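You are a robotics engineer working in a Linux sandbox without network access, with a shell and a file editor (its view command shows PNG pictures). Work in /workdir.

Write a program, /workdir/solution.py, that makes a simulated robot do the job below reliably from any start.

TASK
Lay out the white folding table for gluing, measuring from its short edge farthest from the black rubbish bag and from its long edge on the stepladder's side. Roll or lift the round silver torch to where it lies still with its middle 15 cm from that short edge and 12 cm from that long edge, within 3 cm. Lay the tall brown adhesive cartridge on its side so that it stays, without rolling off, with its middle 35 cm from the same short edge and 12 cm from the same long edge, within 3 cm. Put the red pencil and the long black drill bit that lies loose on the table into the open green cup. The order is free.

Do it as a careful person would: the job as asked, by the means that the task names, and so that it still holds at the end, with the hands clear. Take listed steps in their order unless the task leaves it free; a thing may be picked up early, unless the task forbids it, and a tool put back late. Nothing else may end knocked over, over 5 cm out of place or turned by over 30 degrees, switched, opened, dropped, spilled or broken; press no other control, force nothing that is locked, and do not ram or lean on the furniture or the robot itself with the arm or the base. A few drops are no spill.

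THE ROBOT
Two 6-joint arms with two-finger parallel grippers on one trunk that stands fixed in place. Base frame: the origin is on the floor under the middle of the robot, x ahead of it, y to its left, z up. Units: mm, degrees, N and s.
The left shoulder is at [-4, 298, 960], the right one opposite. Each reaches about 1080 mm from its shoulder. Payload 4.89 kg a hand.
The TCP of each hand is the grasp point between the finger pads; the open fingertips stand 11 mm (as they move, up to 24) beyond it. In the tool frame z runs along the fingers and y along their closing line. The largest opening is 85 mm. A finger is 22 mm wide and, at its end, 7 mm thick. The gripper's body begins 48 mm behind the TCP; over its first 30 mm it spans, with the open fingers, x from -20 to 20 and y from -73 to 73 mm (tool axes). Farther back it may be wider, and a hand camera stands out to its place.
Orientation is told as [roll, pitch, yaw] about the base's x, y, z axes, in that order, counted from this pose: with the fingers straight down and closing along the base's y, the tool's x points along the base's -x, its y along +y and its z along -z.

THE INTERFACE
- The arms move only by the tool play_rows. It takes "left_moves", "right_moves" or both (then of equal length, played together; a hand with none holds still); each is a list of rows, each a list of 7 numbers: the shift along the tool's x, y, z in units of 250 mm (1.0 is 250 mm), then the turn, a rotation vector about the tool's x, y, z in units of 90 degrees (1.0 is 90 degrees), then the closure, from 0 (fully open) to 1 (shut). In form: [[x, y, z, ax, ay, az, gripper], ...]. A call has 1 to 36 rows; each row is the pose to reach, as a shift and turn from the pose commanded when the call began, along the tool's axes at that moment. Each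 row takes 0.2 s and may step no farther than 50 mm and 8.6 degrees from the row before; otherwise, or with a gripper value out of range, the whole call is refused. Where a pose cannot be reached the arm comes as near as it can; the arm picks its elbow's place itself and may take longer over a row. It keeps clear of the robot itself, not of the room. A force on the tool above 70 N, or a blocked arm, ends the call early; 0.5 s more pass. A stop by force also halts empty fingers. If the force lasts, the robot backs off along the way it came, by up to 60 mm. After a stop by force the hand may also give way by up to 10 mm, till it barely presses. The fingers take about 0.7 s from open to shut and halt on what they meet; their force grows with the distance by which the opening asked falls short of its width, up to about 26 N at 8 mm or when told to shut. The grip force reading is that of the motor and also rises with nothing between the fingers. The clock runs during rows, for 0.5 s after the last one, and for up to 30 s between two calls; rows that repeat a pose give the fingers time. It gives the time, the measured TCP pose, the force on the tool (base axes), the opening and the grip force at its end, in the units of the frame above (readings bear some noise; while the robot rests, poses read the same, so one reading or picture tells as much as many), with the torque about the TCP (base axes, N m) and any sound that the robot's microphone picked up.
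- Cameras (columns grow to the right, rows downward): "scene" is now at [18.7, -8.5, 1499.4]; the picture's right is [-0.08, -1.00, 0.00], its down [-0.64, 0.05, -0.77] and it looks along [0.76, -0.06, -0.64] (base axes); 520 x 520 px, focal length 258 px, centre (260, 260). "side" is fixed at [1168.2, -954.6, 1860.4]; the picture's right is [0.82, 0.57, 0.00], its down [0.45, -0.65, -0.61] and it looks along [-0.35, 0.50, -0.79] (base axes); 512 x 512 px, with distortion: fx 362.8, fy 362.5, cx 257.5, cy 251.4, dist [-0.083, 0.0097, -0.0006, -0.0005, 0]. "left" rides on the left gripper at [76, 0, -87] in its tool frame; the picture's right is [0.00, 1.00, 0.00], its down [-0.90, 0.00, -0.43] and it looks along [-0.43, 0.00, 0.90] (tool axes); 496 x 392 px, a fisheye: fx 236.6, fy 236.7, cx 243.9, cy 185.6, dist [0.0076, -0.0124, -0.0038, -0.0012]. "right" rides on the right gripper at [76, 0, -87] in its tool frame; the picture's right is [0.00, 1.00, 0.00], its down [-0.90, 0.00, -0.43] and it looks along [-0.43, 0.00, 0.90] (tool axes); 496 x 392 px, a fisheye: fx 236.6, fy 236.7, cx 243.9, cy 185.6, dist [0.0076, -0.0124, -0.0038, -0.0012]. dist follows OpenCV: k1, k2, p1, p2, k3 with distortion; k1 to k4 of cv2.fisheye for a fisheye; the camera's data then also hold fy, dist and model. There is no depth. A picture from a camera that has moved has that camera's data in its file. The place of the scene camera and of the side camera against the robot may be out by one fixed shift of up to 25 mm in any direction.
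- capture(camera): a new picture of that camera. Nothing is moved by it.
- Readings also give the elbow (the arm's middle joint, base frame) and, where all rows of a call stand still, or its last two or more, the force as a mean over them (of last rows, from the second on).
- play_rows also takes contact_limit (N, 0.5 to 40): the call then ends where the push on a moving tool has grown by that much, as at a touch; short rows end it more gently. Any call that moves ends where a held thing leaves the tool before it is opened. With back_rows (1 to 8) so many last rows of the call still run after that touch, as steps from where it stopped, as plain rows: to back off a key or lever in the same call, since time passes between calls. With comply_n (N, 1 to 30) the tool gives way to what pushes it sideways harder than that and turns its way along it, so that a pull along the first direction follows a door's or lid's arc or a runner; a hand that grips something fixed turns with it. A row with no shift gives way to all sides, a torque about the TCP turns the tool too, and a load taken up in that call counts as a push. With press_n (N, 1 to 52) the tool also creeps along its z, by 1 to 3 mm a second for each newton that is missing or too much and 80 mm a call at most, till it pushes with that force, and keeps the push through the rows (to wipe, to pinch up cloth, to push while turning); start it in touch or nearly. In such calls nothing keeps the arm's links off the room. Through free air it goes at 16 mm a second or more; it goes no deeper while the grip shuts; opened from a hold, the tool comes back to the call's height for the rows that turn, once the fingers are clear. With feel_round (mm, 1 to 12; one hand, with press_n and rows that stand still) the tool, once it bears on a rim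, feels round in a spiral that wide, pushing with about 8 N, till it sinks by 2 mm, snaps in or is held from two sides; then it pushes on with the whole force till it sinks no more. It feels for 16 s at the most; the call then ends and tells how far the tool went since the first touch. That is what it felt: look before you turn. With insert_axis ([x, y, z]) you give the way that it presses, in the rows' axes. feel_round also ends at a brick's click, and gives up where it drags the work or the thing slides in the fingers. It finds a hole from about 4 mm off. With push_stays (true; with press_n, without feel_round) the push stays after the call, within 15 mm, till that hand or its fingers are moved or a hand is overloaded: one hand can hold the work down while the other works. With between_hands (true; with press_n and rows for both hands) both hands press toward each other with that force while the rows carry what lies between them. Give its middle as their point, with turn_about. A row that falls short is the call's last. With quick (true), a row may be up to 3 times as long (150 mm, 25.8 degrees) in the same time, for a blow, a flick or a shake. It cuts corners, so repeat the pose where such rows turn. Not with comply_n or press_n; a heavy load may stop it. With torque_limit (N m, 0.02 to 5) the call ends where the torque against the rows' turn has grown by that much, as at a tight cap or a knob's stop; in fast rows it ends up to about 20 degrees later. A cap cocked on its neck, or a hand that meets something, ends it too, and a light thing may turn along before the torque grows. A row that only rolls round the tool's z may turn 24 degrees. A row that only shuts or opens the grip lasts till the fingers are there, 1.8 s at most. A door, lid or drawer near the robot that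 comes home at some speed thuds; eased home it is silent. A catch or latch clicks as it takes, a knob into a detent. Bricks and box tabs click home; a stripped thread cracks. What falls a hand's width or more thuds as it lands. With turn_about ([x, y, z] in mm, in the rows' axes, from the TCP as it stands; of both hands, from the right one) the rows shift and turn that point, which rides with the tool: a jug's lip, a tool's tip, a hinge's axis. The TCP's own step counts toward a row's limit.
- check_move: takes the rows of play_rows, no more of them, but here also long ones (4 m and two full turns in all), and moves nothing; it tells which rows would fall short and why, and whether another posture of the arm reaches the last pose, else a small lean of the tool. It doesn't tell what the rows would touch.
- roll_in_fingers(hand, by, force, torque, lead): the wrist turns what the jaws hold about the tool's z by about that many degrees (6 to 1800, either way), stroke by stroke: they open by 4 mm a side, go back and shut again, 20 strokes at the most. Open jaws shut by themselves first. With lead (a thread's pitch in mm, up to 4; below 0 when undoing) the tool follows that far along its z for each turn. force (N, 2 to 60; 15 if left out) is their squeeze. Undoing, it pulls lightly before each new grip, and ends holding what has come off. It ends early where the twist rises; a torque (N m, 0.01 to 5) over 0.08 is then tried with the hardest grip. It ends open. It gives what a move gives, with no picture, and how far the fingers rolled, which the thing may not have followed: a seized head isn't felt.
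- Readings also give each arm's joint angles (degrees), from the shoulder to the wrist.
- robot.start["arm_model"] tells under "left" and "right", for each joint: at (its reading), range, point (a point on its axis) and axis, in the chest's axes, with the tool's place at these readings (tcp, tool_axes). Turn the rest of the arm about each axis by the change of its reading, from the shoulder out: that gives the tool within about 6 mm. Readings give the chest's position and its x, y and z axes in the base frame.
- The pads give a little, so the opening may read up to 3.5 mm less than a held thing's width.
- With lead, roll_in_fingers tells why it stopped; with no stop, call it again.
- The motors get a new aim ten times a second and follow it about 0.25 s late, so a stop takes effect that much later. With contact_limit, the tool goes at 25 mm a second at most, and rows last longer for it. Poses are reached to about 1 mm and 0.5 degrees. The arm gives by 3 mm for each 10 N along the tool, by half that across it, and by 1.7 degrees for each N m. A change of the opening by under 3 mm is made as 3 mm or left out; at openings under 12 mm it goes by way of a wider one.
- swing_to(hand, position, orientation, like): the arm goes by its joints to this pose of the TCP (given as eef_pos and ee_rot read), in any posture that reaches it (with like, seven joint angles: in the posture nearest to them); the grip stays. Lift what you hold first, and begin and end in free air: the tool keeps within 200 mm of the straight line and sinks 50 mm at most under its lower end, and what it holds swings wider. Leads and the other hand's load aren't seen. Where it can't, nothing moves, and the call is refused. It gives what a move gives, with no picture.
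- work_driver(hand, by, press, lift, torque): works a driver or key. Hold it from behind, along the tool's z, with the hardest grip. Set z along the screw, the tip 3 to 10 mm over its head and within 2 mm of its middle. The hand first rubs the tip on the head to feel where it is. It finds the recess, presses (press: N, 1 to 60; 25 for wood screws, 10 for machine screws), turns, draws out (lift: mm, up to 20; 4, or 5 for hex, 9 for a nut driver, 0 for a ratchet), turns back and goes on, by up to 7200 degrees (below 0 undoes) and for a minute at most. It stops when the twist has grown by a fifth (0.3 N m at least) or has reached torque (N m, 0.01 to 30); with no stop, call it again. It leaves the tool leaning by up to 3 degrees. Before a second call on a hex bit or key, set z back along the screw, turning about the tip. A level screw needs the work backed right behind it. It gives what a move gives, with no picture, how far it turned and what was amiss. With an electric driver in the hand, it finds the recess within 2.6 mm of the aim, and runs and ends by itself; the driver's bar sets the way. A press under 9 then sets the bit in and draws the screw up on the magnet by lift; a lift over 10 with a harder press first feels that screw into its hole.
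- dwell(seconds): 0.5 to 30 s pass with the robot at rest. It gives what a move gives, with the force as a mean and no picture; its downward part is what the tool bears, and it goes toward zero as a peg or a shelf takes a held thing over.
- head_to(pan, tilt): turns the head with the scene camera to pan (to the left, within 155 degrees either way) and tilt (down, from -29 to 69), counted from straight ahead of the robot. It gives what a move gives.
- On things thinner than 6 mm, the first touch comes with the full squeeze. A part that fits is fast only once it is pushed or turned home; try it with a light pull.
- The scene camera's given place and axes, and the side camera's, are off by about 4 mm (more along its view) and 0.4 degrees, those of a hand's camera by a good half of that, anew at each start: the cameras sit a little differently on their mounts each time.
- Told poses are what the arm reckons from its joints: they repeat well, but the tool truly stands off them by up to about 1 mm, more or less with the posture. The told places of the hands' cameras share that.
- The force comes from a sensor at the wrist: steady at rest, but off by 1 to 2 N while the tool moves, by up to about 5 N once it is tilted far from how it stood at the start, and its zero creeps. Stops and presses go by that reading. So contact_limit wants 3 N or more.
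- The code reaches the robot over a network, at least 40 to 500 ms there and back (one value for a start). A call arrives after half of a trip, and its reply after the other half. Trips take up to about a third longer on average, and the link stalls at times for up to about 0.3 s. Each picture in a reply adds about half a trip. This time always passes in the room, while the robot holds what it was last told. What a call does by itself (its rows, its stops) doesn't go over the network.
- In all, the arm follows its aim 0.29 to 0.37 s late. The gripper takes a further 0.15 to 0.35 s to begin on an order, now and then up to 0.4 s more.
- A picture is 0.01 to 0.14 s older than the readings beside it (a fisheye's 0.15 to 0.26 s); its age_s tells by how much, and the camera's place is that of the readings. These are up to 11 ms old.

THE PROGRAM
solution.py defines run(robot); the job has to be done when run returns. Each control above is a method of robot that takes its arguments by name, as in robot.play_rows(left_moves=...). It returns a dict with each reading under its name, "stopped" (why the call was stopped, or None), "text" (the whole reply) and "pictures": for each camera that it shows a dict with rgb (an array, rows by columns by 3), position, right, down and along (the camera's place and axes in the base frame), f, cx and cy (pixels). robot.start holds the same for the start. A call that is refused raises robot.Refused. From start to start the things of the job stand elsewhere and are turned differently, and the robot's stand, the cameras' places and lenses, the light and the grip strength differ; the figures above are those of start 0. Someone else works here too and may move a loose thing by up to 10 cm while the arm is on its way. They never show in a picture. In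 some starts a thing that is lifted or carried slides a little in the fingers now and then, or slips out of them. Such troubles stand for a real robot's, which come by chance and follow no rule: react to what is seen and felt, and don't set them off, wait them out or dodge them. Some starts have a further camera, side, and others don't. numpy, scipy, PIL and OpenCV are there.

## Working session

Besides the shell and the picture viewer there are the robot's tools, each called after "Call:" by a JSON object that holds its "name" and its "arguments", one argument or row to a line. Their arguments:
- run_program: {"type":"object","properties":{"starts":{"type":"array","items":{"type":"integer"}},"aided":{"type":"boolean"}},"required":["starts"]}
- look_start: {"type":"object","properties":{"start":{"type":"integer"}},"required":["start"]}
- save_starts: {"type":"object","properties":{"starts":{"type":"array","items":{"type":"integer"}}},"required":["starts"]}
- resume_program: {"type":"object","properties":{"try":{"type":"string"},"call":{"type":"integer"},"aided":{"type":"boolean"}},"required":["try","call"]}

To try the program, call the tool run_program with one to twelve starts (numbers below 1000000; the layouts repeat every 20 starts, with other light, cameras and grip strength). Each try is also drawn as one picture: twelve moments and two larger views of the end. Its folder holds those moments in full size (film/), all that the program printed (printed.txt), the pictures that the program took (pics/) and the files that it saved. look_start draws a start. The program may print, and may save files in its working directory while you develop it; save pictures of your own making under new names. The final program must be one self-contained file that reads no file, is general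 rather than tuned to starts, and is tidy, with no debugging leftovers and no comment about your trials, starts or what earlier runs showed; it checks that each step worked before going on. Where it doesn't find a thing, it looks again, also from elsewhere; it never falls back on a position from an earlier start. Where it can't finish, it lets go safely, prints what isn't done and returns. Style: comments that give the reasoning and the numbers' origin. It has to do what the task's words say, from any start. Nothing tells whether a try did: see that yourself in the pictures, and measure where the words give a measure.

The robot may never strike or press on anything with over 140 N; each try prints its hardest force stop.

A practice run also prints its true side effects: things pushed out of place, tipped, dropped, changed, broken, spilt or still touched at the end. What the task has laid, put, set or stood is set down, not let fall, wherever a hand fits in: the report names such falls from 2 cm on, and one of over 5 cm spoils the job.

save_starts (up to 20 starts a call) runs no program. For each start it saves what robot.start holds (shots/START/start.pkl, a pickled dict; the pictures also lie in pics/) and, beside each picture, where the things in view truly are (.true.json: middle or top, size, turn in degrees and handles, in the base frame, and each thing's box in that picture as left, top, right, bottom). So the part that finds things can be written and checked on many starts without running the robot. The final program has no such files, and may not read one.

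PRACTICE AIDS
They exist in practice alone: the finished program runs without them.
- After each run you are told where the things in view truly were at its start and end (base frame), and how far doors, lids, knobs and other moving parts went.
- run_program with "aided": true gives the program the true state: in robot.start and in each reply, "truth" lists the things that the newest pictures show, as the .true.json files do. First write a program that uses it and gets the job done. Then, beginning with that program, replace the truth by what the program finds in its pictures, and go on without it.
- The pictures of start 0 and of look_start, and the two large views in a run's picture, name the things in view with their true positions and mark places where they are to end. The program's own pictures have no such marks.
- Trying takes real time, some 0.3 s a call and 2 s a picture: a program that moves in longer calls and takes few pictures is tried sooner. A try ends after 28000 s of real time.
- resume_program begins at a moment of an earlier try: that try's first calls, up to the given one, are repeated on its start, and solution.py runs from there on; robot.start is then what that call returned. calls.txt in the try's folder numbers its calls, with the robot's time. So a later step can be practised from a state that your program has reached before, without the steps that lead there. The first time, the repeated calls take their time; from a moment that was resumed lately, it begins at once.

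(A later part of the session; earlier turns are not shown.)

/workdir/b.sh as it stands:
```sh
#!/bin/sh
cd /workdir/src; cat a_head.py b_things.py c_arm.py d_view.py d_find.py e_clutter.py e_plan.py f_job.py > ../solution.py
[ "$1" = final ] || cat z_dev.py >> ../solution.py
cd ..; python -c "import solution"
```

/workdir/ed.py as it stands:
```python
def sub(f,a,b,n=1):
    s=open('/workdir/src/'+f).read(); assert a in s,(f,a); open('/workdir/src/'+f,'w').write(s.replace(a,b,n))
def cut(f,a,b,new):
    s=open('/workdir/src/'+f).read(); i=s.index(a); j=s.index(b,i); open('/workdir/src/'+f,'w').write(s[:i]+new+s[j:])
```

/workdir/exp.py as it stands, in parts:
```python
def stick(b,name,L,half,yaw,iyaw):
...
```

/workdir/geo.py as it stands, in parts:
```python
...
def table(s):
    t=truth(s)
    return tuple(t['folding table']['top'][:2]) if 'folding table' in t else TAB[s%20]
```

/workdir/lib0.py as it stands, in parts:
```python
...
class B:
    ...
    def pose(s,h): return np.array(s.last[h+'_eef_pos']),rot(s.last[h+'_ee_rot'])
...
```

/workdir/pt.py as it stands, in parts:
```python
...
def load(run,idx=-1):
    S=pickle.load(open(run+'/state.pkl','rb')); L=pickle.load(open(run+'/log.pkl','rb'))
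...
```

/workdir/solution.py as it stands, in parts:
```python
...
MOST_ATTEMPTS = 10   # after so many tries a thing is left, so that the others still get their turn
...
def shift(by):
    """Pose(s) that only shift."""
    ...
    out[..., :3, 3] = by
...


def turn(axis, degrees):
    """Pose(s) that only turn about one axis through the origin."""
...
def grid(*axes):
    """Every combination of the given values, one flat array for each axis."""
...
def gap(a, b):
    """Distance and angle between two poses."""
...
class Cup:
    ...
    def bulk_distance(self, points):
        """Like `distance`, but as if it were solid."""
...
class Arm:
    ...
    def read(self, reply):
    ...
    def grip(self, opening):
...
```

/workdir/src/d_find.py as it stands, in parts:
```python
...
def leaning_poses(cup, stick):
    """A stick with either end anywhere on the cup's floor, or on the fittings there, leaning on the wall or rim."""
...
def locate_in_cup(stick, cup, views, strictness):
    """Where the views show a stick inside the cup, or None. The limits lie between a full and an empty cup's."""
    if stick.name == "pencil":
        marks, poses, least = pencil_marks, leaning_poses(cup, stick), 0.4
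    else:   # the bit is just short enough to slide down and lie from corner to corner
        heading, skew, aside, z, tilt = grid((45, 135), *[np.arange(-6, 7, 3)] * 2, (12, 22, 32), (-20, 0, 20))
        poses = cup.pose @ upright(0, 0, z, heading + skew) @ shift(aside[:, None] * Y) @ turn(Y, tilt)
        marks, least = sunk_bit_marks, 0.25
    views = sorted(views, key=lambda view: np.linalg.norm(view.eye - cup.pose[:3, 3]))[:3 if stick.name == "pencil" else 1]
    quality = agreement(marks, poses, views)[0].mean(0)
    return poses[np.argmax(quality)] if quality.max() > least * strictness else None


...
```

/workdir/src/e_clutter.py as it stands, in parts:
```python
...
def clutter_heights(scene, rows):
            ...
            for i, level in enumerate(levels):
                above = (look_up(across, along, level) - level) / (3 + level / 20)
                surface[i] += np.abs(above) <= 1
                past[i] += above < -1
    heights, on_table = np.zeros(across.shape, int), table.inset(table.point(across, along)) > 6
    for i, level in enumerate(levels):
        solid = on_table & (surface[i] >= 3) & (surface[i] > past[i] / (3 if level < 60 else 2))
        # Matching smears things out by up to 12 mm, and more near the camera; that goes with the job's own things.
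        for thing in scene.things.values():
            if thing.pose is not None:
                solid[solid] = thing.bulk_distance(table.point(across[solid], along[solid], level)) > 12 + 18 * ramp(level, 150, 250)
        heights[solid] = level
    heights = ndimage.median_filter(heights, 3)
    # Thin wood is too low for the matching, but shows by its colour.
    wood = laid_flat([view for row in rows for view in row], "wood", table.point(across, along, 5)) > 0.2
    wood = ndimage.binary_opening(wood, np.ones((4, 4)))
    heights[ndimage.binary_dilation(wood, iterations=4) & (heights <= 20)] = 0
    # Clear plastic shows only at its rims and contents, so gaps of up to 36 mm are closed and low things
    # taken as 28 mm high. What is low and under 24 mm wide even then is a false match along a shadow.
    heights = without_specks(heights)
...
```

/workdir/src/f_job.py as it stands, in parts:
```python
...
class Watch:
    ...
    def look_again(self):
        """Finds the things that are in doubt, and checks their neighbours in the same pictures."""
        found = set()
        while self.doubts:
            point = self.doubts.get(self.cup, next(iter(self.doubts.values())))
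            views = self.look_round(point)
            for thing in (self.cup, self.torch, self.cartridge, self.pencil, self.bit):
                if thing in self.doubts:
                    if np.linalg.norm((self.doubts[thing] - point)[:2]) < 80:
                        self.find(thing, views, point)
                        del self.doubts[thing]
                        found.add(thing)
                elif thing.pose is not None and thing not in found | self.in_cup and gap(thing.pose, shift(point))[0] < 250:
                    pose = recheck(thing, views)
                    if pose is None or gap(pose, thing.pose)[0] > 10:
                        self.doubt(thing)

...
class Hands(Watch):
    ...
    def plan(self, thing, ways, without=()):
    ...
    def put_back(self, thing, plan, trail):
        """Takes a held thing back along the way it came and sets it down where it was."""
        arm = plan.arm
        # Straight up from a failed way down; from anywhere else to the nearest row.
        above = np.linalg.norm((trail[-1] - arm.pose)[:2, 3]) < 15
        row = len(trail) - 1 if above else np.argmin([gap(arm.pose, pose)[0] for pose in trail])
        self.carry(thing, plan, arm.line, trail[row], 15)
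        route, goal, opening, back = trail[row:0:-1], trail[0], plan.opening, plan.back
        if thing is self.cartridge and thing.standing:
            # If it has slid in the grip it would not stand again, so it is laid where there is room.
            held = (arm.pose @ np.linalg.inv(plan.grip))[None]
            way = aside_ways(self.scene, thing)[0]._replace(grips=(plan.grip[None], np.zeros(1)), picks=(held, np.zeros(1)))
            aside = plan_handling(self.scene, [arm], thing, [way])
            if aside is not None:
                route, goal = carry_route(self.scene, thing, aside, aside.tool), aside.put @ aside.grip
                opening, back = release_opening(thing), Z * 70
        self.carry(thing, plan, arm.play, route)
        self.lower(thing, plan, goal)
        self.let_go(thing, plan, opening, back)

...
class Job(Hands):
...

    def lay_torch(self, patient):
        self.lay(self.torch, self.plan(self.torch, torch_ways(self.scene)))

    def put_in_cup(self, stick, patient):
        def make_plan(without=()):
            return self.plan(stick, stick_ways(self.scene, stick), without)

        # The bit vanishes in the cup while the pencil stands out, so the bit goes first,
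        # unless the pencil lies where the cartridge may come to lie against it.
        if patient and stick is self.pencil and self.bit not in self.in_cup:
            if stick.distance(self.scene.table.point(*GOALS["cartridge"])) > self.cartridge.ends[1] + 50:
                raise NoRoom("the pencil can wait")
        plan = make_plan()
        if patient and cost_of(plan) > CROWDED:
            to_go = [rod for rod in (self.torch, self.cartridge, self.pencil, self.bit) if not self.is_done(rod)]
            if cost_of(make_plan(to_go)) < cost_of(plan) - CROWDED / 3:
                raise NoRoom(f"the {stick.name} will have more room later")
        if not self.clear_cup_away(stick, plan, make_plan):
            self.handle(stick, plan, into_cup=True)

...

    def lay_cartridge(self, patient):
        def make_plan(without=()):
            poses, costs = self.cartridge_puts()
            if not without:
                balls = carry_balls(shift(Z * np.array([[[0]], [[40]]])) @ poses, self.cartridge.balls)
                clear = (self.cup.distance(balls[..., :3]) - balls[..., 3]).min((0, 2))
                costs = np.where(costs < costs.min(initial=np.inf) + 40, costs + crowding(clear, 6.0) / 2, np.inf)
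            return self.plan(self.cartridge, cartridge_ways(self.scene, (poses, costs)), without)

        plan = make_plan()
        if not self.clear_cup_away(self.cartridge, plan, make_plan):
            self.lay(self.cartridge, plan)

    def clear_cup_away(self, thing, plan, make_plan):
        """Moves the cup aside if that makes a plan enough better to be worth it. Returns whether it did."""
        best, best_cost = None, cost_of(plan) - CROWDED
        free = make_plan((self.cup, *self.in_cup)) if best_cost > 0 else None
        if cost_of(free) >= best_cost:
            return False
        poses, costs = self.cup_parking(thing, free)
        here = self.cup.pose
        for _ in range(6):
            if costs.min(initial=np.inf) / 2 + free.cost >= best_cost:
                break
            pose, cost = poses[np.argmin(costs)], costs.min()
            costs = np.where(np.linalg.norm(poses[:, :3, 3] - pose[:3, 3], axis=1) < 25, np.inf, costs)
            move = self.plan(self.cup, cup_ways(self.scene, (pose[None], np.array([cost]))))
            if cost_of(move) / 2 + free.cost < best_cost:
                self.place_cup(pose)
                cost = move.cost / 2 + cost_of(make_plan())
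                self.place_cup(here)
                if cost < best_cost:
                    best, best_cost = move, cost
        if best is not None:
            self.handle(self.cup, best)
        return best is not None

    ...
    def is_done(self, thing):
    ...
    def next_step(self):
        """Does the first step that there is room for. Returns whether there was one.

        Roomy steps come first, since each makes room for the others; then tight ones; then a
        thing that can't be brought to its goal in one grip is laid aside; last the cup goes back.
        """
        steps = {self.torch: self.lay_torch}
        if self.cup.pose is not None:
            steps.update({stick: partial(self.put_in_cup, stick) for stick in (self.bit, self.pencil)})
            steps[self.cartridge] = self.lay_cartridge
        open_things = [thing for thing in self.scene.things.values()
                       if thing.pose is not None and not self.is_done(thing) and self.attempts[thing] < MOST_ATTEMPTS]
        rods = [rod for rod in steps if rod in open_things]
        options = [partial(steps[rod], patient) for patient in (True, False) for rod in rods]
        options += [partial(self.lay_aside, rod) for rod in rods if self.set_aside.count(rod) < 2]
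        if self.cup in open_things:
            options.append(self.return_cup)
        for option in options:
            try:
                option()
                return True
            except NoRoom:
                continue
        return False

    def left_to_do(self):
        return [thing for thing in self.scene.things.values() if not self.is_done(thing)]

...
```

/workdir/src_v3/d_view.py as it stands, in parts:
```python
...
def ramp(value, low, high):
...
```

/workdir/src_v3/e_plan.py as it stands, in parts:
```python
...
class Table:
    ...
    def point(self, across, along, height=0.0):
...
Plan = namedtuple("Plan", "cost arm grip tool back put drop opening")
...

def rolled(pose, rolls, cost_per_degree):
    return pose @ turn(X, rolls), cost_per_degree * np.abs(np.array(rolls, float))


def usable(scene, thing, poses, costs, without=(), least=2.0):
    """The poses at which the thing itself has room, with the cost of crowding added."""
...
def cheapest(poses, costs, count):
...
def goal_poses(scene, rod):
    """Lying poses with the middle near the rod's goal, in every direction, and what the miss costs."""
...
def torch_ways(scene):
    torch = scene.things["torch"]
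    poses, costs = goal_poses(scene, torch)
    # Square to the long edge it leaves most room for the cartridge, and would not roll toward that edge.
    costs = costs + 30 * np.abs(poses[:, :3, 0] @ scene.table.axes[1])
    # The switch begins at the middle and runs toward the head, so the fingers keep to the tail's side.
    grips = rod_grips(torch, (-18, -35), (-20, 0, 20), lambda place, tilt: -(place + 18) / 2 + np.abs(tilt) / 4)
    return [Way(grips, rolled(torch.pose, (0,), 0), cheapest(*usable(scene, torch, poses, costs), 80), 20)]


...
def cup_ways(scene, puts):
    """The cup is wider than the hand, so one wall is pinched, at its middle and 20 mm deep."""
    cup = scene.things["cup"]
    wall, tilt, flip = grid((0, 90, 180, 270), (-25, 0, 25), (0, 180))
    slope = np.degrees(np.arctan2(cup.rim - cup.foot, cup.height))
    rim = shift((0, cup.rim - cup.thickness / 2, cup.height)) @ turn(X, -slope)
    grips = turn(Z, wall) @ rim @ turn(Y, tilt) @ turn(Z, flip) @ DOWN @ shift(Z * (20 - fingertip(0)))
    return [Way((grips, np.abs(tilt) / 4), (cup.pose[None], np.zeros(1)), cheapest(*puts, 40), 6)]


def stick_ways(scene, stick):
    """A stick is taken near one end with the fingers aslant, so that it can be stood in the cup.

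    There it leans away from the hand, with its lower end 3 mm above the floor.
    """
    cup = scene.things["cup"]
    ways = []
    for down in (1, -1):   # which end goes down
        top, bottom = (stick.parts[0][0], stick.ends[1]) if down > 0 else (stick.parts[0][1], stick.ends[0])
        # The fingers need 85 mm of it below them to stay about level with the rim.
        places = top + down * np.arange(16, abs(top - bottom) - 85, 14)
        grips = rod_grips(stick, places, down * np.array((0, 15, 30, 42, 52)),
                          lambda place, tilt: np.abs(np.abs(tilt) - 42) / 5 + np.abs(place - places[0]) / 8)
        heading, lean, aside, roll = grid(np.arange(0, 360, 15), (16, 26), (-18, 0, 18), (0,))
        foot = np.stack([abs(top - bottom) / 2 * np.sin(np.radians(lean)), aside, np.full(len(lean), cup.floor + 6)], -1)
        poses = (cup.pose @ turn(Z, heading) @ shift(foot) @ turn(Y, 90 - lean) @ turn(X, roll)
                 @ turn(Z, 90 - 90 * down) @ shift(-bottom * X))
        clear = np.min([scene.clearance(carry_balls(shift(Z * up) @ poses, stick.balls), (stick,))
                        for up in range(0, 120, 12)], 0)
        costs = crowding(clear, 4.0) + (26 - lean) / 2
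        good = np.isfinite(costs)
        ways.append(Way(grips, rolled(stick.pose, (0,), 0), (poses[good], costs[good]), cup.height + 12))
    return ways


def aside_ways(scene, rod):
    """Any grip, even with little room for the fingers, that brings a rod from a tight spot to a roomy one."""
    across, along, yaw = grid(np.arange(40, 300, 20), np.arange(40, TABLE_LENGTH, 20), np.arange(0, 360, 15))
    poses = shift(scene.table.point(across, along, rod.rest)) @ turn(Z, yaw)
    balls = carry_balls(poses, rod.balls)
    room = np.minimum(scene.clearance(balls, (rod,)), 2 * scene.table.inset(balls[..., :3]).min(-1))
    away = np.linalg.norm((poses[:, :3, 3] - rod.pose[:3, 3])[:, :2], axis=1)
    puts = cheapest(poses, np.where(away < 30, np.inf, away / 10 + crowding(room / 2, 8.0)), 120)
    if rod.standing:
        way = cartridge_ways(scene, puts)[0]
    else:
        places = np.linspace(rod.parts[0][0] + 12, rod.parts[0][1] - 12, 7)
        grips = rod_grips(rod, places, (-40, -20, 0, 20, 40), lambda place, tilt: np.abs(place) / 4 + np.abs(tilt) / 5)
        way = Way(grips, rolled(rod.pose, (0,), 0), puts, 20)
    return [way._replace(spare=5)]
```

Call:
{"name": "run_program", "arguments": {
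  "starts": [60,61,63,74,66,69],
  "aided": true
}}

```text
start 60: the program ran to its end; ended at 561 s after 347 calls; force stops 0; side effects: none; picture: runs/021_start60/film.png
truly, at the start (base frame, mm): torch middle [766.0, 287.0, 902.0], turned 0.0 degrees; adhesive cartridge middle [895.0, -105.0, 1022.0], turned -74.0 degrees; carpenter pencil middle [654.0, -168.0, 883.0], turned 4.0 degrees; green parts cup middle [742.0, -33.0, 935.0], turned -156.0 degrees; twist drill bit middle [625.0, -410.0, 884.0], turned -86.0 degrees; lid middle [880.0, -215.0, 1120.0], turned -115.0 degrees; cedar shim middle [710.0, -235.0, 884.0], turned 6.0 degrees; cedar shim middle [715.0, -275.0, 884.0], turned 9.0 degrees; impact driver middle [730.0, -550.0, 1018.0], turned 10.0 degrees; impact driver trigger middle [763.0, -544.0, 1025.0], slid to -0.0 (shut 0.0, open 8.0)
truly, at the end (base frame, mm): torch middle [719.0, 258.0, 902.0], turned -1.0 degrees; folding table top [894.0, -200.0, 880.0], turned -90.0 degrees; adhesive cartridge middle [702.0, 50.0, 903.0], turned 60.0 degrees; carpenter pencil middle [732.0, -74.0, 940.0], turned 66.0 degrees; green parts cup middle [746.0, -69.0, 935.0], turned -167.0 degrees; twist drill bit middle [746.0, -69.0, 899.0], turned -122.0 degrees; impact driver middle [730.0, -550.0, 1018.0], turned 10.0 degrees; impact driver trigger middle [763.0, -544.0, 1025.0], slid to -0.0 (shut 0.0, open 8.0); impact driver chuck middle [809.0, -536.0, 1071.0], turned to 0.0 degrees (shut 0.0, open 360.0); impact driver battery middle [735.0, -549.0, 908.0], turned 10.0 degrees
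truly, parts that move: impact driver trigger slides from 0 (shut) to 8 (open) mm: -0 at the start, -0 to -0 on the way, -0 at the end; impact driver chuck turns from 0 (shut) to 360 (open) degrees: 0 at the start, 0 to 0 on the way, 0 at the end; open hinge carton front flap turns from 0 (shut) to 120 (open) degrees: 62 at the start, 61.7 to 62 on the way, 61.7 at the end; impact driver direction switch slides from 0 (shut) to 7 (open) mm: 0 at the start, 0 to 0 on the way, 0 at the end; organizer left latch turns from 0 (shut) to 60 (open) degrees: 0 at the start, 0 to 0 on the way, 0 at the end; open hinge carton right flap turns from 0 (shut) to 120 (open) degrees: 92 at the start, 92 to 92 on the way, 92 at the end; impact driver battery release catch turns from 0 (shut) to 14 (open) degrees: -0 at the start, -0 to -0 on the way, -0 at the end; organizer right latch turns from 0 (shut) to 60 (open) degrees: 0 at the start, 0 to 0 on the way, 0 at the end
DROP bit row 22 of 26 height 134
Trying again: the bit slipped out of the fingers.
DROP pencil row 11 of 30 height 122
Trying again: the pencil slipped out of the fingers.
DROP cartridge row 28 of 38 height 104
Trying again: the cartridge slipped out of the fingers.
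The table is laid out.

start 61: the program ran to its end; ended at 586 s after 332 calls; force stops 0; side effects: none; picture: runs/021_start61/film.png
truly, at the start (base frame, mm): torch middle [743.0, 338.0, 902.0], turned 0.0 degrees; folding table top [894.0, -200.0, 880.0], turned -90.0 degrees; adhesive cartridge middle [877.0, -115.0, 1022.0], turned -135.0 degrees; carpenter pencil middle [628.0, -19.0, 883.0], turned -105.0 degrees; green parts cup middle [729.0, -50.0, 935.0], turned 92.0 degrees; twist drill bit middle [618.0, -449.0, 884.0], turned 97.0 degrees
truly, at the end (base frame, mm): torch middle [716.0, 263.0, 902.0], turned -5.0 degrees; folding table top [894.0, -200.0, 880.0], turned -90.0 degrees; adhesive cartridge middle [696.0, 53.0, 903.0], turned -126.0 degrees; carpenter pencil middle [745.0, -87.0, 940.0], turned -57.0 degrees; green parts cup middle [728.0, -85.0, 935.0], turned 93.0 degrees; twist drill bit middle [728.0, -84.0, 900.0], turned 138.0 degrees; impact driver middle [730.0, -550.0, 1018.0], turned 10.0 degrees; impact driver trigger middle [763.0, -544.0, 1025.0], slid to -0.0 (shut 0.0, open 8.0); impact driver chuck middle [809.0, -536.0, 1071.0], turned to 0.0 degrees (shut 0.0, open 360.0); impact driver battery middle [735.0, -549.0, 908.0], turned 10.0 degrees
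truly, parts that move: impact driver chuck turns from 0 (shut) to 360 (open) degrees: 0 at the start, 0 to 0 on the way, 0 at the end; open hinge carton front flap turns from 0 (shut) to 120 (open) degrees: 62 at the start, 61.7 to 62 on the way, 61.7 at the end; impact driver trigger slides from 0 (shut) to 8 (open) mm: -0 at the start, -0 to -0 on the way, -0 at the end; impact driver direction switch slides from 0 (shut) to 7 (open) mm: 0 at the start, 0 to 0 on the way, 0 at the end; open hinge carton right flap turns from 0 (shut) to 120 (open) degrees: 92 at the start, 92 to 92 on the way, 92 at the end; organizer right latch turns from 0 (shut) to 60 (open) degrees: 0 at the start, 0 to 0 on the way, 0 at the end; organizer left latch turns from 0 (shut) to 60 (open) degrees: 0 at the start, 0 to 0 on the way, 0 at the end; impact driver battery release catch turns from 0 (shut) to 14 (open) degrees: -0 at the start, -0 to -0 on the way, -0 at the end
DROP bit row 8 of 26 height 53
Trying again: the bit slipped out of the fingers.
DROP pencil row 27 of 29 height 141
Trying again: the pencil slipped out of the fingers.
DROP cartridge row 6 of 37 height 47
Trying again: the cartridge met something on its way.
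The table is laid out.

start 63: the program ran to its end; ended at 786 s after 345 calls; force stops 0; side effects: none; picture: runs/021_start63/film.png
truly, at the start (base frame, mm): torch middle [668.0, 228.0, 902.0], turned 0.0 degrees; folding table top [844.0, -200.0, 880.0], turned -90.0 degrees; adhesive cartridge middle [850.0, -101.0, 1022.0], turned -164.0 degrees; carpenter pencil middle [688.0, -164.0, 883.0], turned -20.0 degrees; green parts cup middle [685.0, 1.0, 935.0], turned -180.0 degrees; twist drill bit middle [566.0, -447.0, 884.0], turned 101.0 degrees
truly, at the end (base frame, mm): torch middle [667.0, 263.0, 902.0], turned -1.0 degrees; folding table top [844.0, -200.0, 880.0], turned -90.0 degrees; adhesive cartridge middle [643.0, 53.0, 903.0], turned 1.0 degrees; carpenter pencil middle [708.0, -9.0, 938.0], turned 47.0 degrees; green parts cup middle [715.0, -4.0, 935.0], turned -179.0 degrees; twist drill bit middle [715.0, -4.0, 900.0], turned 135.0 degrees; impact driver middle [680.0, -550.0, 1018.0], turned 10.0 degrees; impact driver trigger middle [713.0, -544.0, 1025.0], slid to -0.0 (shut 0.0, open 8.0); impact driver chuck middle [759.0, -536.0, 1071.0], turned to 0.0 degrees (shut 0.0, open 360.0); impact driver battery middle [685.0, -549.0, 908.0], turned 10.0 degrees; plinth clip pack middle [705.0, -390.0, 896.0], turned 22.0 degrees; impact driver battery release catch middle [744.0, -539.0, 908.0], turned to -0.0 degrees (shut 0.0, open 14.0); organizer right latch middle [802.0, -469.0, 957.0], turned to 0.0 degrees (shut 0.0, open 60.0)
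truly, parts that move: impact driver trigger slides from 0 (shut) to 8 (open) mm: -0 at the start, -0 to -0 on the way, -0 at the end; impact driver chuck turns from 0 (shut) to 360 (open) degrees: 0 at the start, 0 to 0 on the way, 0 at the end; impact driver battery release catch turns from 0 (shut) to 14 (open) degrees: -0 at the start, -0 to -0 on the way, -0 at the end; organizer right latch turns from 0 (shut) to 60 (open) degrees: 0 at the start, 0 to 0 on the way, 0 at the end; open hinge carton front flap turns from 0 (shut) to 120 (open) degrees: 62 at the start, 61.6 to 62 on the way, 61.6 at the end; impact driver direction switch slides from 0 (shut) to 7 (open) mm: 0 at the start, 0 to 0 on the way, 0 at the end; open hinge carton right flap turns from 0 (shut) to 120 (open) degrees: 92 at the start, 92 to 92 on the way, 92 at the end; organizer left latch turns from 0 (shut) to 60 (open) degrees: 0 at the start, 0 to 0 on the way, 0 at the end
DROP bit row 6 of 29 height 47
Trying again: the bit slipped out of the fingers.
Trying again: the pencil is not where it was.
DROP pencil row 4 of 27 height 39
Trying again: the pencil slipped out of the fingers.
DROP cup row 5 of 12 height 19
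Trying again: the cup slipped out of the fingers.
Trying again: the cartridge is not where it was.
DROP cartridge row 43 of 50 height 42
Trying again: the cartridge slipped out of the fingers.
The table is laid out.

start 74: the program ran to its end; ended at 868 s after 593 calls; force stops 0; side effects: spade bit on the floor; picture: runs/021_start74/film.png
truly, at the start (base frame, mm): torch middle [759.0, 332.0, 902.0], turned 0.0 degrees; folding table top [844.0, -150.0, 880.0], turned -90.0 degrees; adhesive cartridge middle [875.0, -57.0, 1022.0], turned 33.0 degrees; carpenter pencil middle [602.0, -75.0, 883.0], turned 5.0 degrees; green parts cup middle [669.0, 22.0, 935.0], turned -176.0 degrees; twist drill bit middle [645.0, -573.0, 884.0], turned -4.0 degrees; impact driver middle [680.0, -500.0, 1018.0], turned 10.0 degrees; impact driver direction switch middle [691.0, -502.0, 1039.0], slid to 0.0 (shut 0.0, open 7.0); lid middle [830.0, -165.0, 1120.0], turned -115.0 degrees; impact driver trigger middle [713.0, -494.0, 1025.0], slid to -0.0 (shut 0.0, open 8.0); impact driver chuck middle [759.0, -486.0, 1071.0], turned to 0.0 degrees (shut 0.0, open 360.0); cedar shim middle [665.0, -225.0, 884.0], turned 9.0 degrees; cedar shim middle [660.0, -185.0, 884.0], turned 6.0 degrees; plinth clip pack middle [705.0, -340.0, 896.0], turned 22.0 degrees; organizer left latch middle [807.0, -290.0, 957.0], turned to 0.0 degrees (shut 0.0, open 60.0); water bottle middle [830.0, -165.0, 1001.0], turned -115.0 degrees
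truly, at the end (base frame, mm): 
truly, parts that move: impact driver direction switch slides from 0 (shut) to 7 (open) mm: 0 at the start, 0 to 0 on the way, 0 at the end; impact driver trigger slides from 0 (shut) to 8 (open) mm: -0 at the start, -0 to -0 on the way, -0 at the end; impact driver chuck turns from 0 (shut) to 360 (open) degrees: 0 at the start, 0 to 0 on the way, 0 at the end; organizer left latch turns from 0 (shut) to 60 (open) degrees: 0 at the start, 0 to 0 on the way, 0 at the end; impact driver battery release catch turns from 0 (shut) to 14 (open) degrees: -0 at the start, -0 to -0 on the way, -0 at the end; open hinge carton front flap turns from 0 (shut) to 120 (open) degrees: 62 at the start, 61.9 to 62 on the way, 61.9 at the end; open hinge carton right flap turns from 0 (shut) to 120 (open) degrees: 92 at the start, 92 to 92 on the way, 92 at the end; organizer right latch turns from 0 (shut) to 60 (open) degrees: 0 at the start, 0 to 0 on the way, 0 at the end
Trying again: the torch is not where it was.
DROP torch row 5 of 9 height 17
Trying again: the torch slipped out of the fingers.
DROP bit row 30 of 52 height 228
Trying again: the bit slipped out of the fingers.
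The bit is nowhere to be seen.
DROP pencil row 3 of 28 height 58
Trying again: the pencil slipped out of the fingers.
DROP cup row 3 of 11 height 19
Trying again: the cup slipped out of the fingers.
DROP cartridge row 22 of 29 height 47
Trying again: the cartridge slipped out of the fingers.
Not in place: bit.

start 66: the program ran to its end; ended at 968 s after 412 calls; force stops 0; side effects: none; picture: runs/021_start66/film.png
truly, at the start (base frame, mm): torch middle [747.0, 215.0, 902.0], turned 0.0 degrees; folding table top [894.0, -200.0, 880.0], turned -90.0 degrees; adhesive cartridge middle [917.0, -102.0, 1022.0], turned 98.0 degrees; carpenter pencil middle [738.0, -164.0, 883.0], turned -20.0 degrees; green parts cup middle [658.0, 25.0, 935.0], turned -166.0 degrees; twist drill bit middle [625.0, -410.0, 884.0], turned -86.0 degrees
truly, at the end (base frame, mm): torch middle [718.0, 260.0, 902.0], turned 0.0 degrees; folding table top [894.0, -200.0, 880.0], turned -90.0 degrees; adhesive cartridge middle [708.0, 61.0, 903.0], turned 25.0 degrees; carpenter pencil middle [640.0, -14.0, 938.0], turned -30.0 degrees; green parts cup middle [652.0, -12.0, 935.0], turned -157.0 degrees; twist drill bit middle [652.0, -12.0, 900.0], turned -22.0 degrees; impact driver middle [730.0, -550.0, 1018.0], turned 10.0 degrees; impact driver trigger middle [763.0, -544.0, 1025.0], slid to -0.0 (shut 0.0, open 8.0); impact driver chuck middle [809.0, -536.0, 1071.0], turned to 0.0 degrees (shut 0.0, open 360.0); impact driver battery middle [735.0, -549.0, 908.0], turned 10.0 degrees
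truly, parts that move: impact driver trigger slides from 0 (shut) to 8 (open) mm: -0 at the start, -0 to -0 on the way, -0 at the end; impact driver chuck turns from 0 (shut) to 360 (open) degrees: 0 at the start, 0 to 0 on the way, 0 at the end; open hinge carton front flap turns from 0 (shut) to 120 (open) degrees: 62 at the start, 61.4 to 62 on the way, 61.4 at the end; impact driver direction switch slides from 0 (shut) to 7 (open) mm: 0 at the start, 0 to 0 on the way, 0 at the end; open hinge carton right flap turns from 0 (shut) to 120 (open) degrees: 92 at the start, 92 to 92.1 on the way, 92.1 at the end; impact driver battery release catch turns from 0 (shut) to 14 (open) degrees: -0 at the start, -0 to -0 on the way, -0 at the end; organizer right latch turns from 0 (shut) to 60 (open) degrees: 0 at the start, 0 to 0 on the way, 0 at the end; organizer left latch turns from 0 (shut) to 60 (open) degrees: 0 at the start, 0 to 0 on the way, 0 at the end
DROP torch row 8 of 10 height 18
Trying again: the torch slipped out of the fingers.
DROP bit row 16 of 28 height 88
Trying again: the bit slipped out of the fingers.
Trying again: the pencil is not where it was.
DROP pencil row 6 of 28 height 62
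Trying again: the pencil slipped out of the fingers.
Trying again: the cup is not where it was.
DROP cup row 6 of 12 height 6
Trying again: the cup met something on its way.
DROP cartridge row 5 of 42 height 8
Trying again: the cartridge met something on its way.
The table is laid out.

start 69: the program ran to its end; ended at 746 s after 419 calls; force stops 0; side effects: none; picture: runs/021_start69/film.png
truly, at the start (base frame, mm): torch middle [776.0, 374.0, 902.0], turned 0.0 degrees; adhesive cartridge middle [860.0, -14.0, 1022.0], turned 121.0 degrees; carpenter pencil middle [738.0, -64.0, 883.0], turned -20.0 degrees; green parts cup middle [732.0, 73.0, 935.0], turned -141.0 degrees; twist drill bit middle [625.0, -310.0, 884.0], turned -86.0 degrees; cedar shim middle [710.0, -135.0, 884.0], turned 6.0 degrees; cedar shim middle [715.0, -175.0, 884.0], turned 9.0 degrees; lid middle [880.0, -115.0, 1120.0], turned -115.0 degrees
truly, at the end (base frame, mm): torch middle [728.0, 360.0, 902.0], turned 0.0 degrees; folding table top [894.0, -100.0, 880.0], turned -90.0 degrees; adhesive cartridge middle [715.0, 150.0, 903.0], turned 60.0 degrees; carpenter pencil middle [722.0, 51.0, 940.0], turned -86.0 degrees; green parts cup middle [722.0, 48.0, 935.0], turned -131.0 degrees; twist drill bit middle [722.0, 49.0, 897.0], turned -86.0 degrees; impact driver middle [730.0, -450.0, 1018.0], turned 10.0 degrees; impact driver trigger middle [763.0, -444.0, 1025.0], slid to -0.0 (shut 0.0, open 8.0); impact driver chuck middle [809.0, -436.0, 1071.0], turned to 0.0 degrees (shut 0.0, open 360.0); impact driver battery middle [735.0, -449.0, 908.0], turned 10.0 degrees
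truly, parts that move: impact driver direction switch slides from 0 (shut) to 7 (open) mm: 0 at the start, 0 to 0 on the way, 0 at the end; impact driver trigger slides from 0 (shut) to 8 (open) mm: -0 at the start, -0 to -0 on the way, -0 at the end; impact driver chuck turns from 0 (shut) to 360 (open) degrees: 0 at the start, 0 to 0 on the way, 0 at the end; open hinge carton front flap turns from 0 (shut) to 120 (open) degrees: 62 at the start, 61.6 to 62 on the way, 61.6 at the end; organizer left latch turns from 0 (shut) to 60 (open) degrees: 0 at the start, 0 to 0 on the way, 0 at the end; open hinge carton right flap turns from 0 (shut) to 120 (open) degrees: 92 at the start, 92 to 92 on the way, 92 at the end; impact driver battery release catch turns from 0 (shut) to 14 (open) degrees: -0 at the start, -0 to -0 on the way, -0 at the end; organizer right latch turns from 0 (shut) to 60 (open) degrees: 0 at the start, 0 to 0 on the way, 0 at the end
DROP bit row 6 of 26 height 48
Trying again: the bit slipped out of the fingers.
DROP pencil row 8 of 29 height 80
Trying again: the pencil slipped out of the fingers.
DROP cup row 5 of 9 height 6
Trying again: the cup met something on its way.
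DROP cartridge row 20 of 32 height 43
Trying again: the cartridge slipped out of the fingers.
Trying again: the cartridge is not where it was.
The table is laid out.
```

```bash
cd /workdir && grep -B16 -A12 'DROP bit' runs/021_start74/log.txt | cut -c1-170; grep -h 'spade' runs/*/log.txt | sort | uniq -c | head; python - <<'E'
import pickle
L=pickle.load(open('runs/021_start74/log.pkl','rb')); last=None
for i,l in enumerate(L):
    s=[(t['name'],t.get('centre'),t.get('size'),t.get('yaw')) for t in l['truth'] or [] if 'bit' in t['name']]
    if s and s!=last: print(i,l['tag'],s); last=s
E
```

```text
  plan bit right cost 43 grip [57.  0. 21.] [-0.79  0.   -0.62] toolz [ 0.79 -0.05 -0.62] put [123. 440.  64.] [ 0.34 -0.28  0.9 ] toolz [ 0.16 -0.13 -0.98] 3.8s
HANDLE bit right cost 43
   #143 204.5 left 13r [456.4, 504.4, 1236.1] [0.3, -14.8, -0.1] F [1.0, -0.7, 0.5] o 85.1   
   #144 211.9 right 24r [574.7, -562.4, 1031.2] [25.7, 40.4, -147.5] F [-0.4, 0.0, -1.1] o 28.0   
   #145 213.6 right 5r [595.4, -572.8, 995.0] [0.6, 51.8, 176.6] F [-0.3, -0.5, -1.5] o 28.0   
   #146 capture right pic 64 glance bit
  glance bit r 0.80 s 1.00 d 12 1 at [ 643. -569.  884.] yaw 177 ERR -2 4 1
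   #147 216.6 right 5r [586.3, -566.4, 950.0] [-0.1, 52.3, 177.1] F [0.2, -0.1, -1.2] o 28.0 5  
   #148 capture right pic 65 glance bit
  glance bit r 0.77 s 1.00 d 14 1 at [ 642. -568.  884.] yaw 177 ERR -3 5 1
   #149 219.6 right 5r [585.7, -564.6, 905.3] [-0.1, 51.8, 176.5] F [0.0, -0.2, -1.4] o 28.0 5  
   #150 capture right pic 66 glance bit
  glance bit r 0.70 s 1.00 d 14 1 at [ 641. -568.  884.] yaw 177 ERR -4 5 1
   #151 221.8 right 3r [585.7, -564.6, 905.3] [-0.1, 51.8, 176.5] F [-0.1, -0.2, -1.3] o 7.7   
   #152 231.9 right 30r [630.1, -319.2, 1183.4] [20.4, 20.4, -118.8] F [0.1, -0.1, -0.4] o 7.7   
      moved bit [645.0, -573.0, 884.0] -> [668.0, -296.0, 1138.0] 42.0 35
DROP bit row 30 of 52 height 228
   #153 233.7 right 3r [630.1, -319.2, 1183.3] [20.4, 20.5, -118.8] F [-0.2, -0.3, -0.1] o 22.4   THUD
      moved bit [668.0, -296.0, 1138.0] -> [424.0, -293.0, 28.0] 39.0 156
   #154 235.4 right 3r [630.1, -319.3, 1183.3] [20.4, 20.5, -118.8] F [-0.4, -0.1, -0.4] o 0.0   
   #155 238.3 right 4r [629.6, -319.4, 1233.9] [20.4, 20.5, -118.8] F [-0.2, 0.6, -0.8] o 0.0 5  
  inhand bit [-401. -565. -963.] o 0.0 tilt 156 vs 35
Trying again: the bit slipped out of the fingers.
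   #156 240.4 right 7r [547.0, -412.6, 1220.0] [0.1, 24.9, -150.3] F [-0.1, 0.6, 0.4] o 84.8   
   #157 capture right pic 67 look_round
   #158 242.8 right 7r [627.2, -313.9, 1219.7] [0.0, 25.0, -149.9] F [-0.5, 0.6, 0.2] o 84.8   
   #159 capture right pic 68 look_round
   #160 245.2 right 7r [547.0, -213.5, 1220.5] [0.0, 25.1, -149.9] F [0.1, 0.3, 0.3] o 84.8   
   #161 capture right pic 69 look_round
0 survey [('twist drill bit', [645.0, -573.0, 884.0], [120.0, 8.0, 8.0], -4.0)]
```

View /workdir/runs/021_start74/film.png

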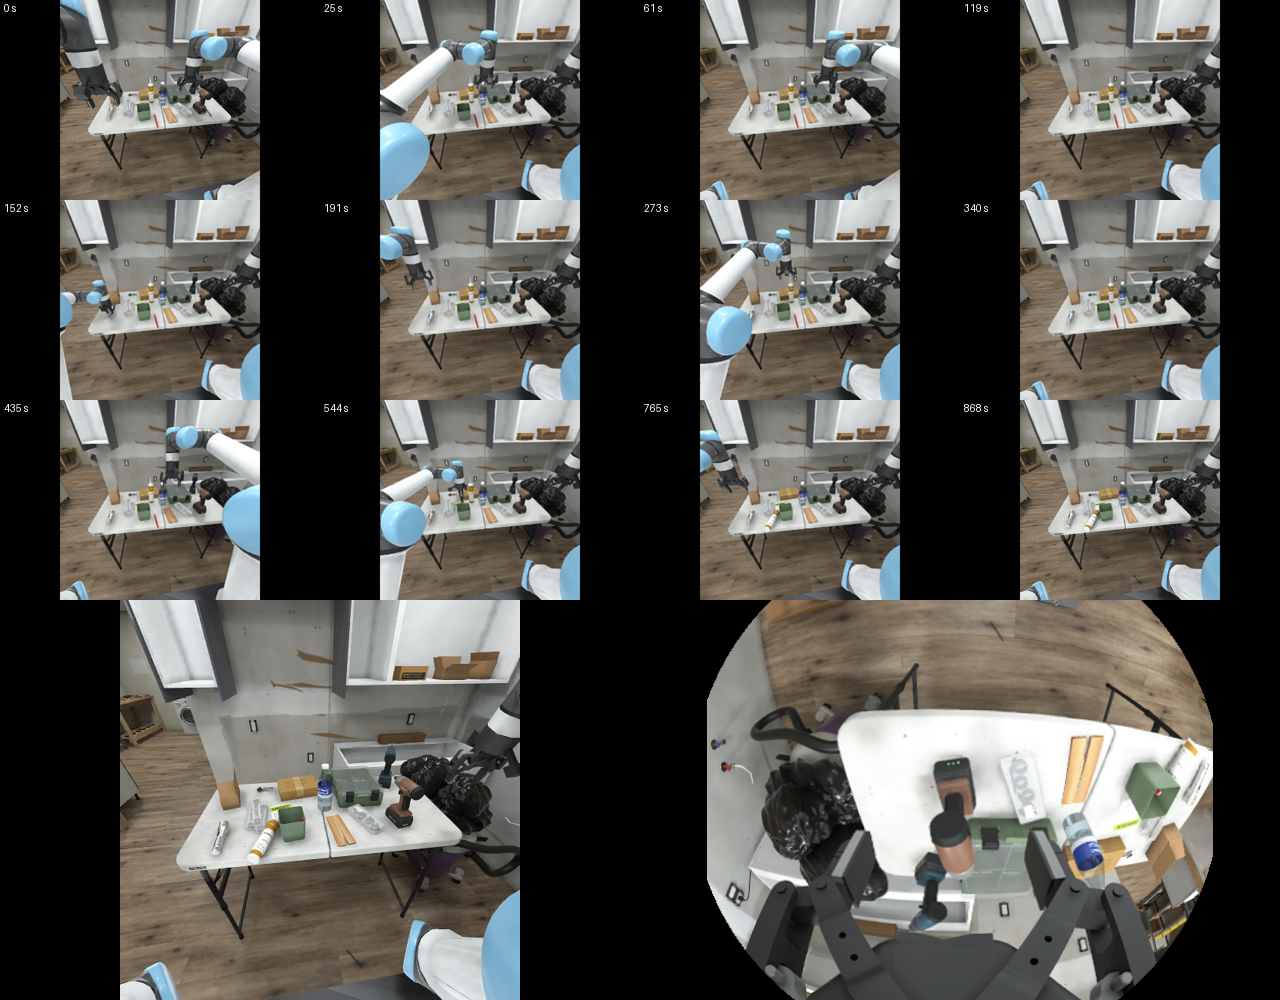

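```bash
cd /workdir && ./b.sh final && wc solution.py && awk 'length>120{print FILENAME":"NR": "length}' solution.py && python - <<'E'
import ast,re,collections
s=open('solution.py').read(); t=ast.parse(s)
names=[n.name for n in ast.walk(t) if isinstance(n,(ast.FunctionDef,ast.ClassDef))]+[x.id for n in ast.walk(t) if isinstance(n,ast.Assign) for g in n.targets for x in ast.walk(g) if isinstance(x,ast.Name)]+[x.attr for n in ast.walk(t) if isinstance(n,ast.Assign) for g in n.targets for x in ast.walk(g) if isinstance(x,ast.Attribute)]
print([n for n in set(names) if len(re.findall(r'\b'+n+r'\b',s))<2])
for f in ast.walk(t):
    if isinstance(f,ast.FunctionDef):
        loads={x.id for x in ast.walk(f) if isinstance(x,ast.Name) and isinstance(x.ctx,ast.Load)}
        un=[x.id for x in ast.walk(f) if isinstance(x,ast.Name) and isinstance(x.ctx,ast.Store) and x.id not in loads and x.id!='_']+[a.arg for a in f.args.args if a.arg not in loads and a.arg!='self']
        if un: print(f.name,un)
E
awk 'length>120' solution.py
```

```text
 1663 11110 87114 solution.py
solution.py:419: 128
solution.py:686: 123
solution.py:740: 125
solution.py:772: 133
solution.py:919: 122
solution.py:994: 124
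solution.py:1114: 121
solution.py:1297: 124
solution.py:1461: 124
solution.py:1518: 127
['binary_dilation']
table_marks ['eye']
candidates ['score', 'score']
lay_torch ['patient']
lay_cartridge ['patient']
        self.layers = {name: np.uint8(np.clip(np.nan_to_num(layer) * self.ONE + 0.5, 0, 255)) for name, layer in layers.items()}
    views = sorted(views, key=lambda view: np.linalg.norm(view.eye - cup.pose[:3, 3]))[:3 if stick.name == "pencil" else 1]
        return cv2.remap(heights, np.float32(columns / cell), np.float32(rows / cell), cv2.INTER_NEAREST, borderValue=np.nan)
                solid[solid] = thing.bulk_distance(table.point(across[solid], along[solid], level)) > 12 + 18 * ramp(level, 150, 250)
        if slack.min() < min(end_slack.min() - 1, 0) or np.abs(np.diff(np.r_[end_angles[:1], angles], axis=0)).max() > 25:
                plans.append(Plan(total.min(), arm, grips[g], tools[i], back[i], puts[np.argmin(total)], way.drop, opening))
        foot = np.stack([abs(top - bottom) / 2 * np.sin(np.radians(lean)), aside, np.full(len(lean), cup.floor + 6)], -1)
                elif thing.pose is not None and thing not in found | self.in_cup and gap(thing.pose, shift(point))[0] < 250:
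            way = aside_ways(self.scene, thing)[0]._replace(grips=(plan.grip[None], np.zeros(1)), picks=(held, np.zeros(1)))
        poses, costs = cheapest(*usable(self.scene, self.cartridge, *goal_poses(self.scene, self.cartridge), loose, 0.0), 1500)
```

```bash
cd /workdir && python - <<'E'
from ed import *
f='f_job.py'
cut(f,'        steps = {self.torch: self.lay_torch}','    def left_to_do','''        steps, sticks = [(self.torch, self.lay_torch)], (self.bit, self.pencil)
        if self.cup.pose is not None:
            steps += [(stick, partial(self.put_in_cup, stick, patient=True)) for stick in sticks]
            steps += [(self.cartridge, self.lay_cartridge)]
            steps += [(stick, partial(self.put_in_cup, stick, patient=False)) for stick in sticks]
        steps += [(rod, partial(self.lay_aside, rod)) for rod in dict(steps) if self.set_aside.count(rod) < 2]
        steps += [(self.cup, self.return_cup)]
        for thing, step in steps:
            if thing.pose is not None and not self.is_done(thing) and self.attempts[thing] < MOST_ATTEMPTS:
                try:
                    step()
                    return True
                except NoRoom:
                    continue
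        return False

''')
sub(f,'def lay_torch(self, patient)','def lay_torch(self)')
sub(f,'def lay_cartridge(self, patient)','def lay_cartridge(self)')
sub(f,'''    def put_in_cup(self, stick, patient):
''','''    def put_in_cup(self, stick, patient):
        """Stands a stick in the cup. If `patient`, only where doing it later would not be easier."""
''')
sub(f,'''                elif thing.pose is not None and thing not in found | self.in_cup and gap(thing.pose, shift(point))[0] < 250:
''','''                elif thing not in found | self.in_cup and is_near(thing, point):
''')
sub(f,'''        found = set()
        while self.doubts:''','''        def is_near(thing, point):
            return thing.pose is not None and np.linalg.norm(thing.pose[:3, 3] - point) < 250

        found = set()
        while self.doubts:''')
sub(f,'''            held = (arm.pose @ np.linalg.inv(plan.grip))[None]
            way = aside_ways(self.scene, thing)[0]._replace(grips=(plan.grip[None], np.zeros(1)), picks=(held, np.zeros(1)))
''','''            held = arm.pose @ np.linalg.inv(plan.grip)
            way = aside_ways(self.scene, thing)[0]._replace(grips=only(plan.grip), picks=only(held))
''')
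sub(f,'''        poses, costs = cheapest(*usable(self.scene, self.cartridge, *goal_poses(self.scene, self.cartridge), loose, 0.0), 1500)
''','''        poses, costs = goal_poses(self.scene, self.cartridge)
        poses, costs = cheapest(*usable(self.scene, self.cartridge, poses, costs, loose, 0.0), 1500)
''')
sub(f,'cup_ways(self.scene, (pose[None], np.array([cost])))','cup_ways(self.scene, only(pose, cost))')
f='e_plan.py'
sub(f,'''def rolled(''','''def only(pose, cost=0.0):
    return pose[None], np.array([cost])


def rolled(''')
sub(f,'(cup.pose[None], np.zeros(1))','only(cup.pose)')
sub(f,'rolled(torch.pose, (0,), 0)','only(torch.pose)')
sub(f,'rolled(stick.pose, (0,), 0)','only(stick.pose)')
sub(f,'rolled(rod.pose, (0,), 0)','only(rod.pose)')
sub(f,'''        if slack.min() < min(end_slack.min() - 1, 0) or np.abs(np.diff(np.r_[end_angles[:1], angles], axis=0)).max() > 25:
''','''        jump = np.abs(np.diff(np.r_[end_angles[:1], angles], axis=0)).max()
        if slack.min() < min(end_slack.min() - 1, 0) or jump > 25:
''')
sub(f,'''                plans.append(Plan(total.min(), arm, grips[g], tools[i], back[i], puts[np.argmin(total)], way.drop, opening))
''','''                put = puts[np.argmin(total)]
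                plans.append(Plan(total.min(), arm, grips[g], tools[i], back[i], put, way.drop, opening))
''')
sub(f,'''        heading, lean, aside, roll = grid(np.arange(0, 360, 15), (16, 26), (-18, 0, 18), (0,))
        foot = np.stack([abs(top - bottom) / 2 * np.sin(np.radians(lean)), aside, np.full(len(lean), cup.floor + 6)], -1)
        poses = (cup.pose @ turn(Z, heading) @ shift(foot) @ turn(Y, 90 - lean) @ turn(X, roll)
''','''        heading, lean, aside, height = grid(np.arange(0, 360, 15), (16, 26), (-18, 0, 18), (cup.floor + 6,))
        foot = np.stack([abs(top - bottom) / 2 * np.sin(np.radians(lean)), aside, height], -1)
        poses = (cup.pose @ turn(Z, heading) @ shift(foot) @ turn(Y, 90 - lean)
''')
sub('d_view.py','''        self.layers = {name: np.uint8(np.clip(np.nan_to_num(layer) * self.ONE + 0.5, 0, 255)) for name, layer in layers.items()}
''','''        self.layers = {name: np.uint8(np.clip(np.nan_to_num(layer) * self.ONE + 0.5, 0, 255))
                       for name, layer in layers.items()}
''')
f='d_find.py'
sub(f,'''        marks, poses, least = pencil_marks, leaning_poses(cup, stick), 0.4
''','''        marks, poses, least, nearest = pencil_marks, leaning_poses(cup, stick), 0.4, 3
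''')
sub(f,'''        marks, least = sunk_bit_marks, 0.25
''','''        marks, least, nearest = sunk_bit_marks, 0.25, 1   # it shows only from right above
''')
sub(f,'''[:3 if stick.name == "pencil" else 1]''','[:nearest]')
f='e_clutter.py'
sub(f,'''        return cv2.remap(heights, np.float32(columns / cell), np.float32(rows / cell), cv2.INTER_NEAREST, borderValue=np.nan)
''','''        return cv2.remap(heights, np.float32(columns / cell), np.float32(rows / cell), cv2.INTER_NEAREST,
                         borderValue=np.nan)
''')
sub(f,'''        for thing in scene.things.values():
            if thing.pose is not None:
                solid[solid] = thing.bulk_distance(table.point(across[solid], along[solid], level)) > 12 + 18 * ramp(level, 150, 250)
''','''        smear = 12 + 18 * ramp(level, 150, 250)
        for thing in scene.things.values():
            if thing.pose is not None:
                solid[solid] = thing.bulk_distance(table.point(across[solid], along[solid], level)) > smear
''')
E
./b.sh final && awk 'length>120' solution.py; python -c "import solution"; wc solution.py; grep -n -i 'truth\|start [0-9]\|trial\|debug\|open(' solution.py
```

```text
 1674 11131 87311 solution.py
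```

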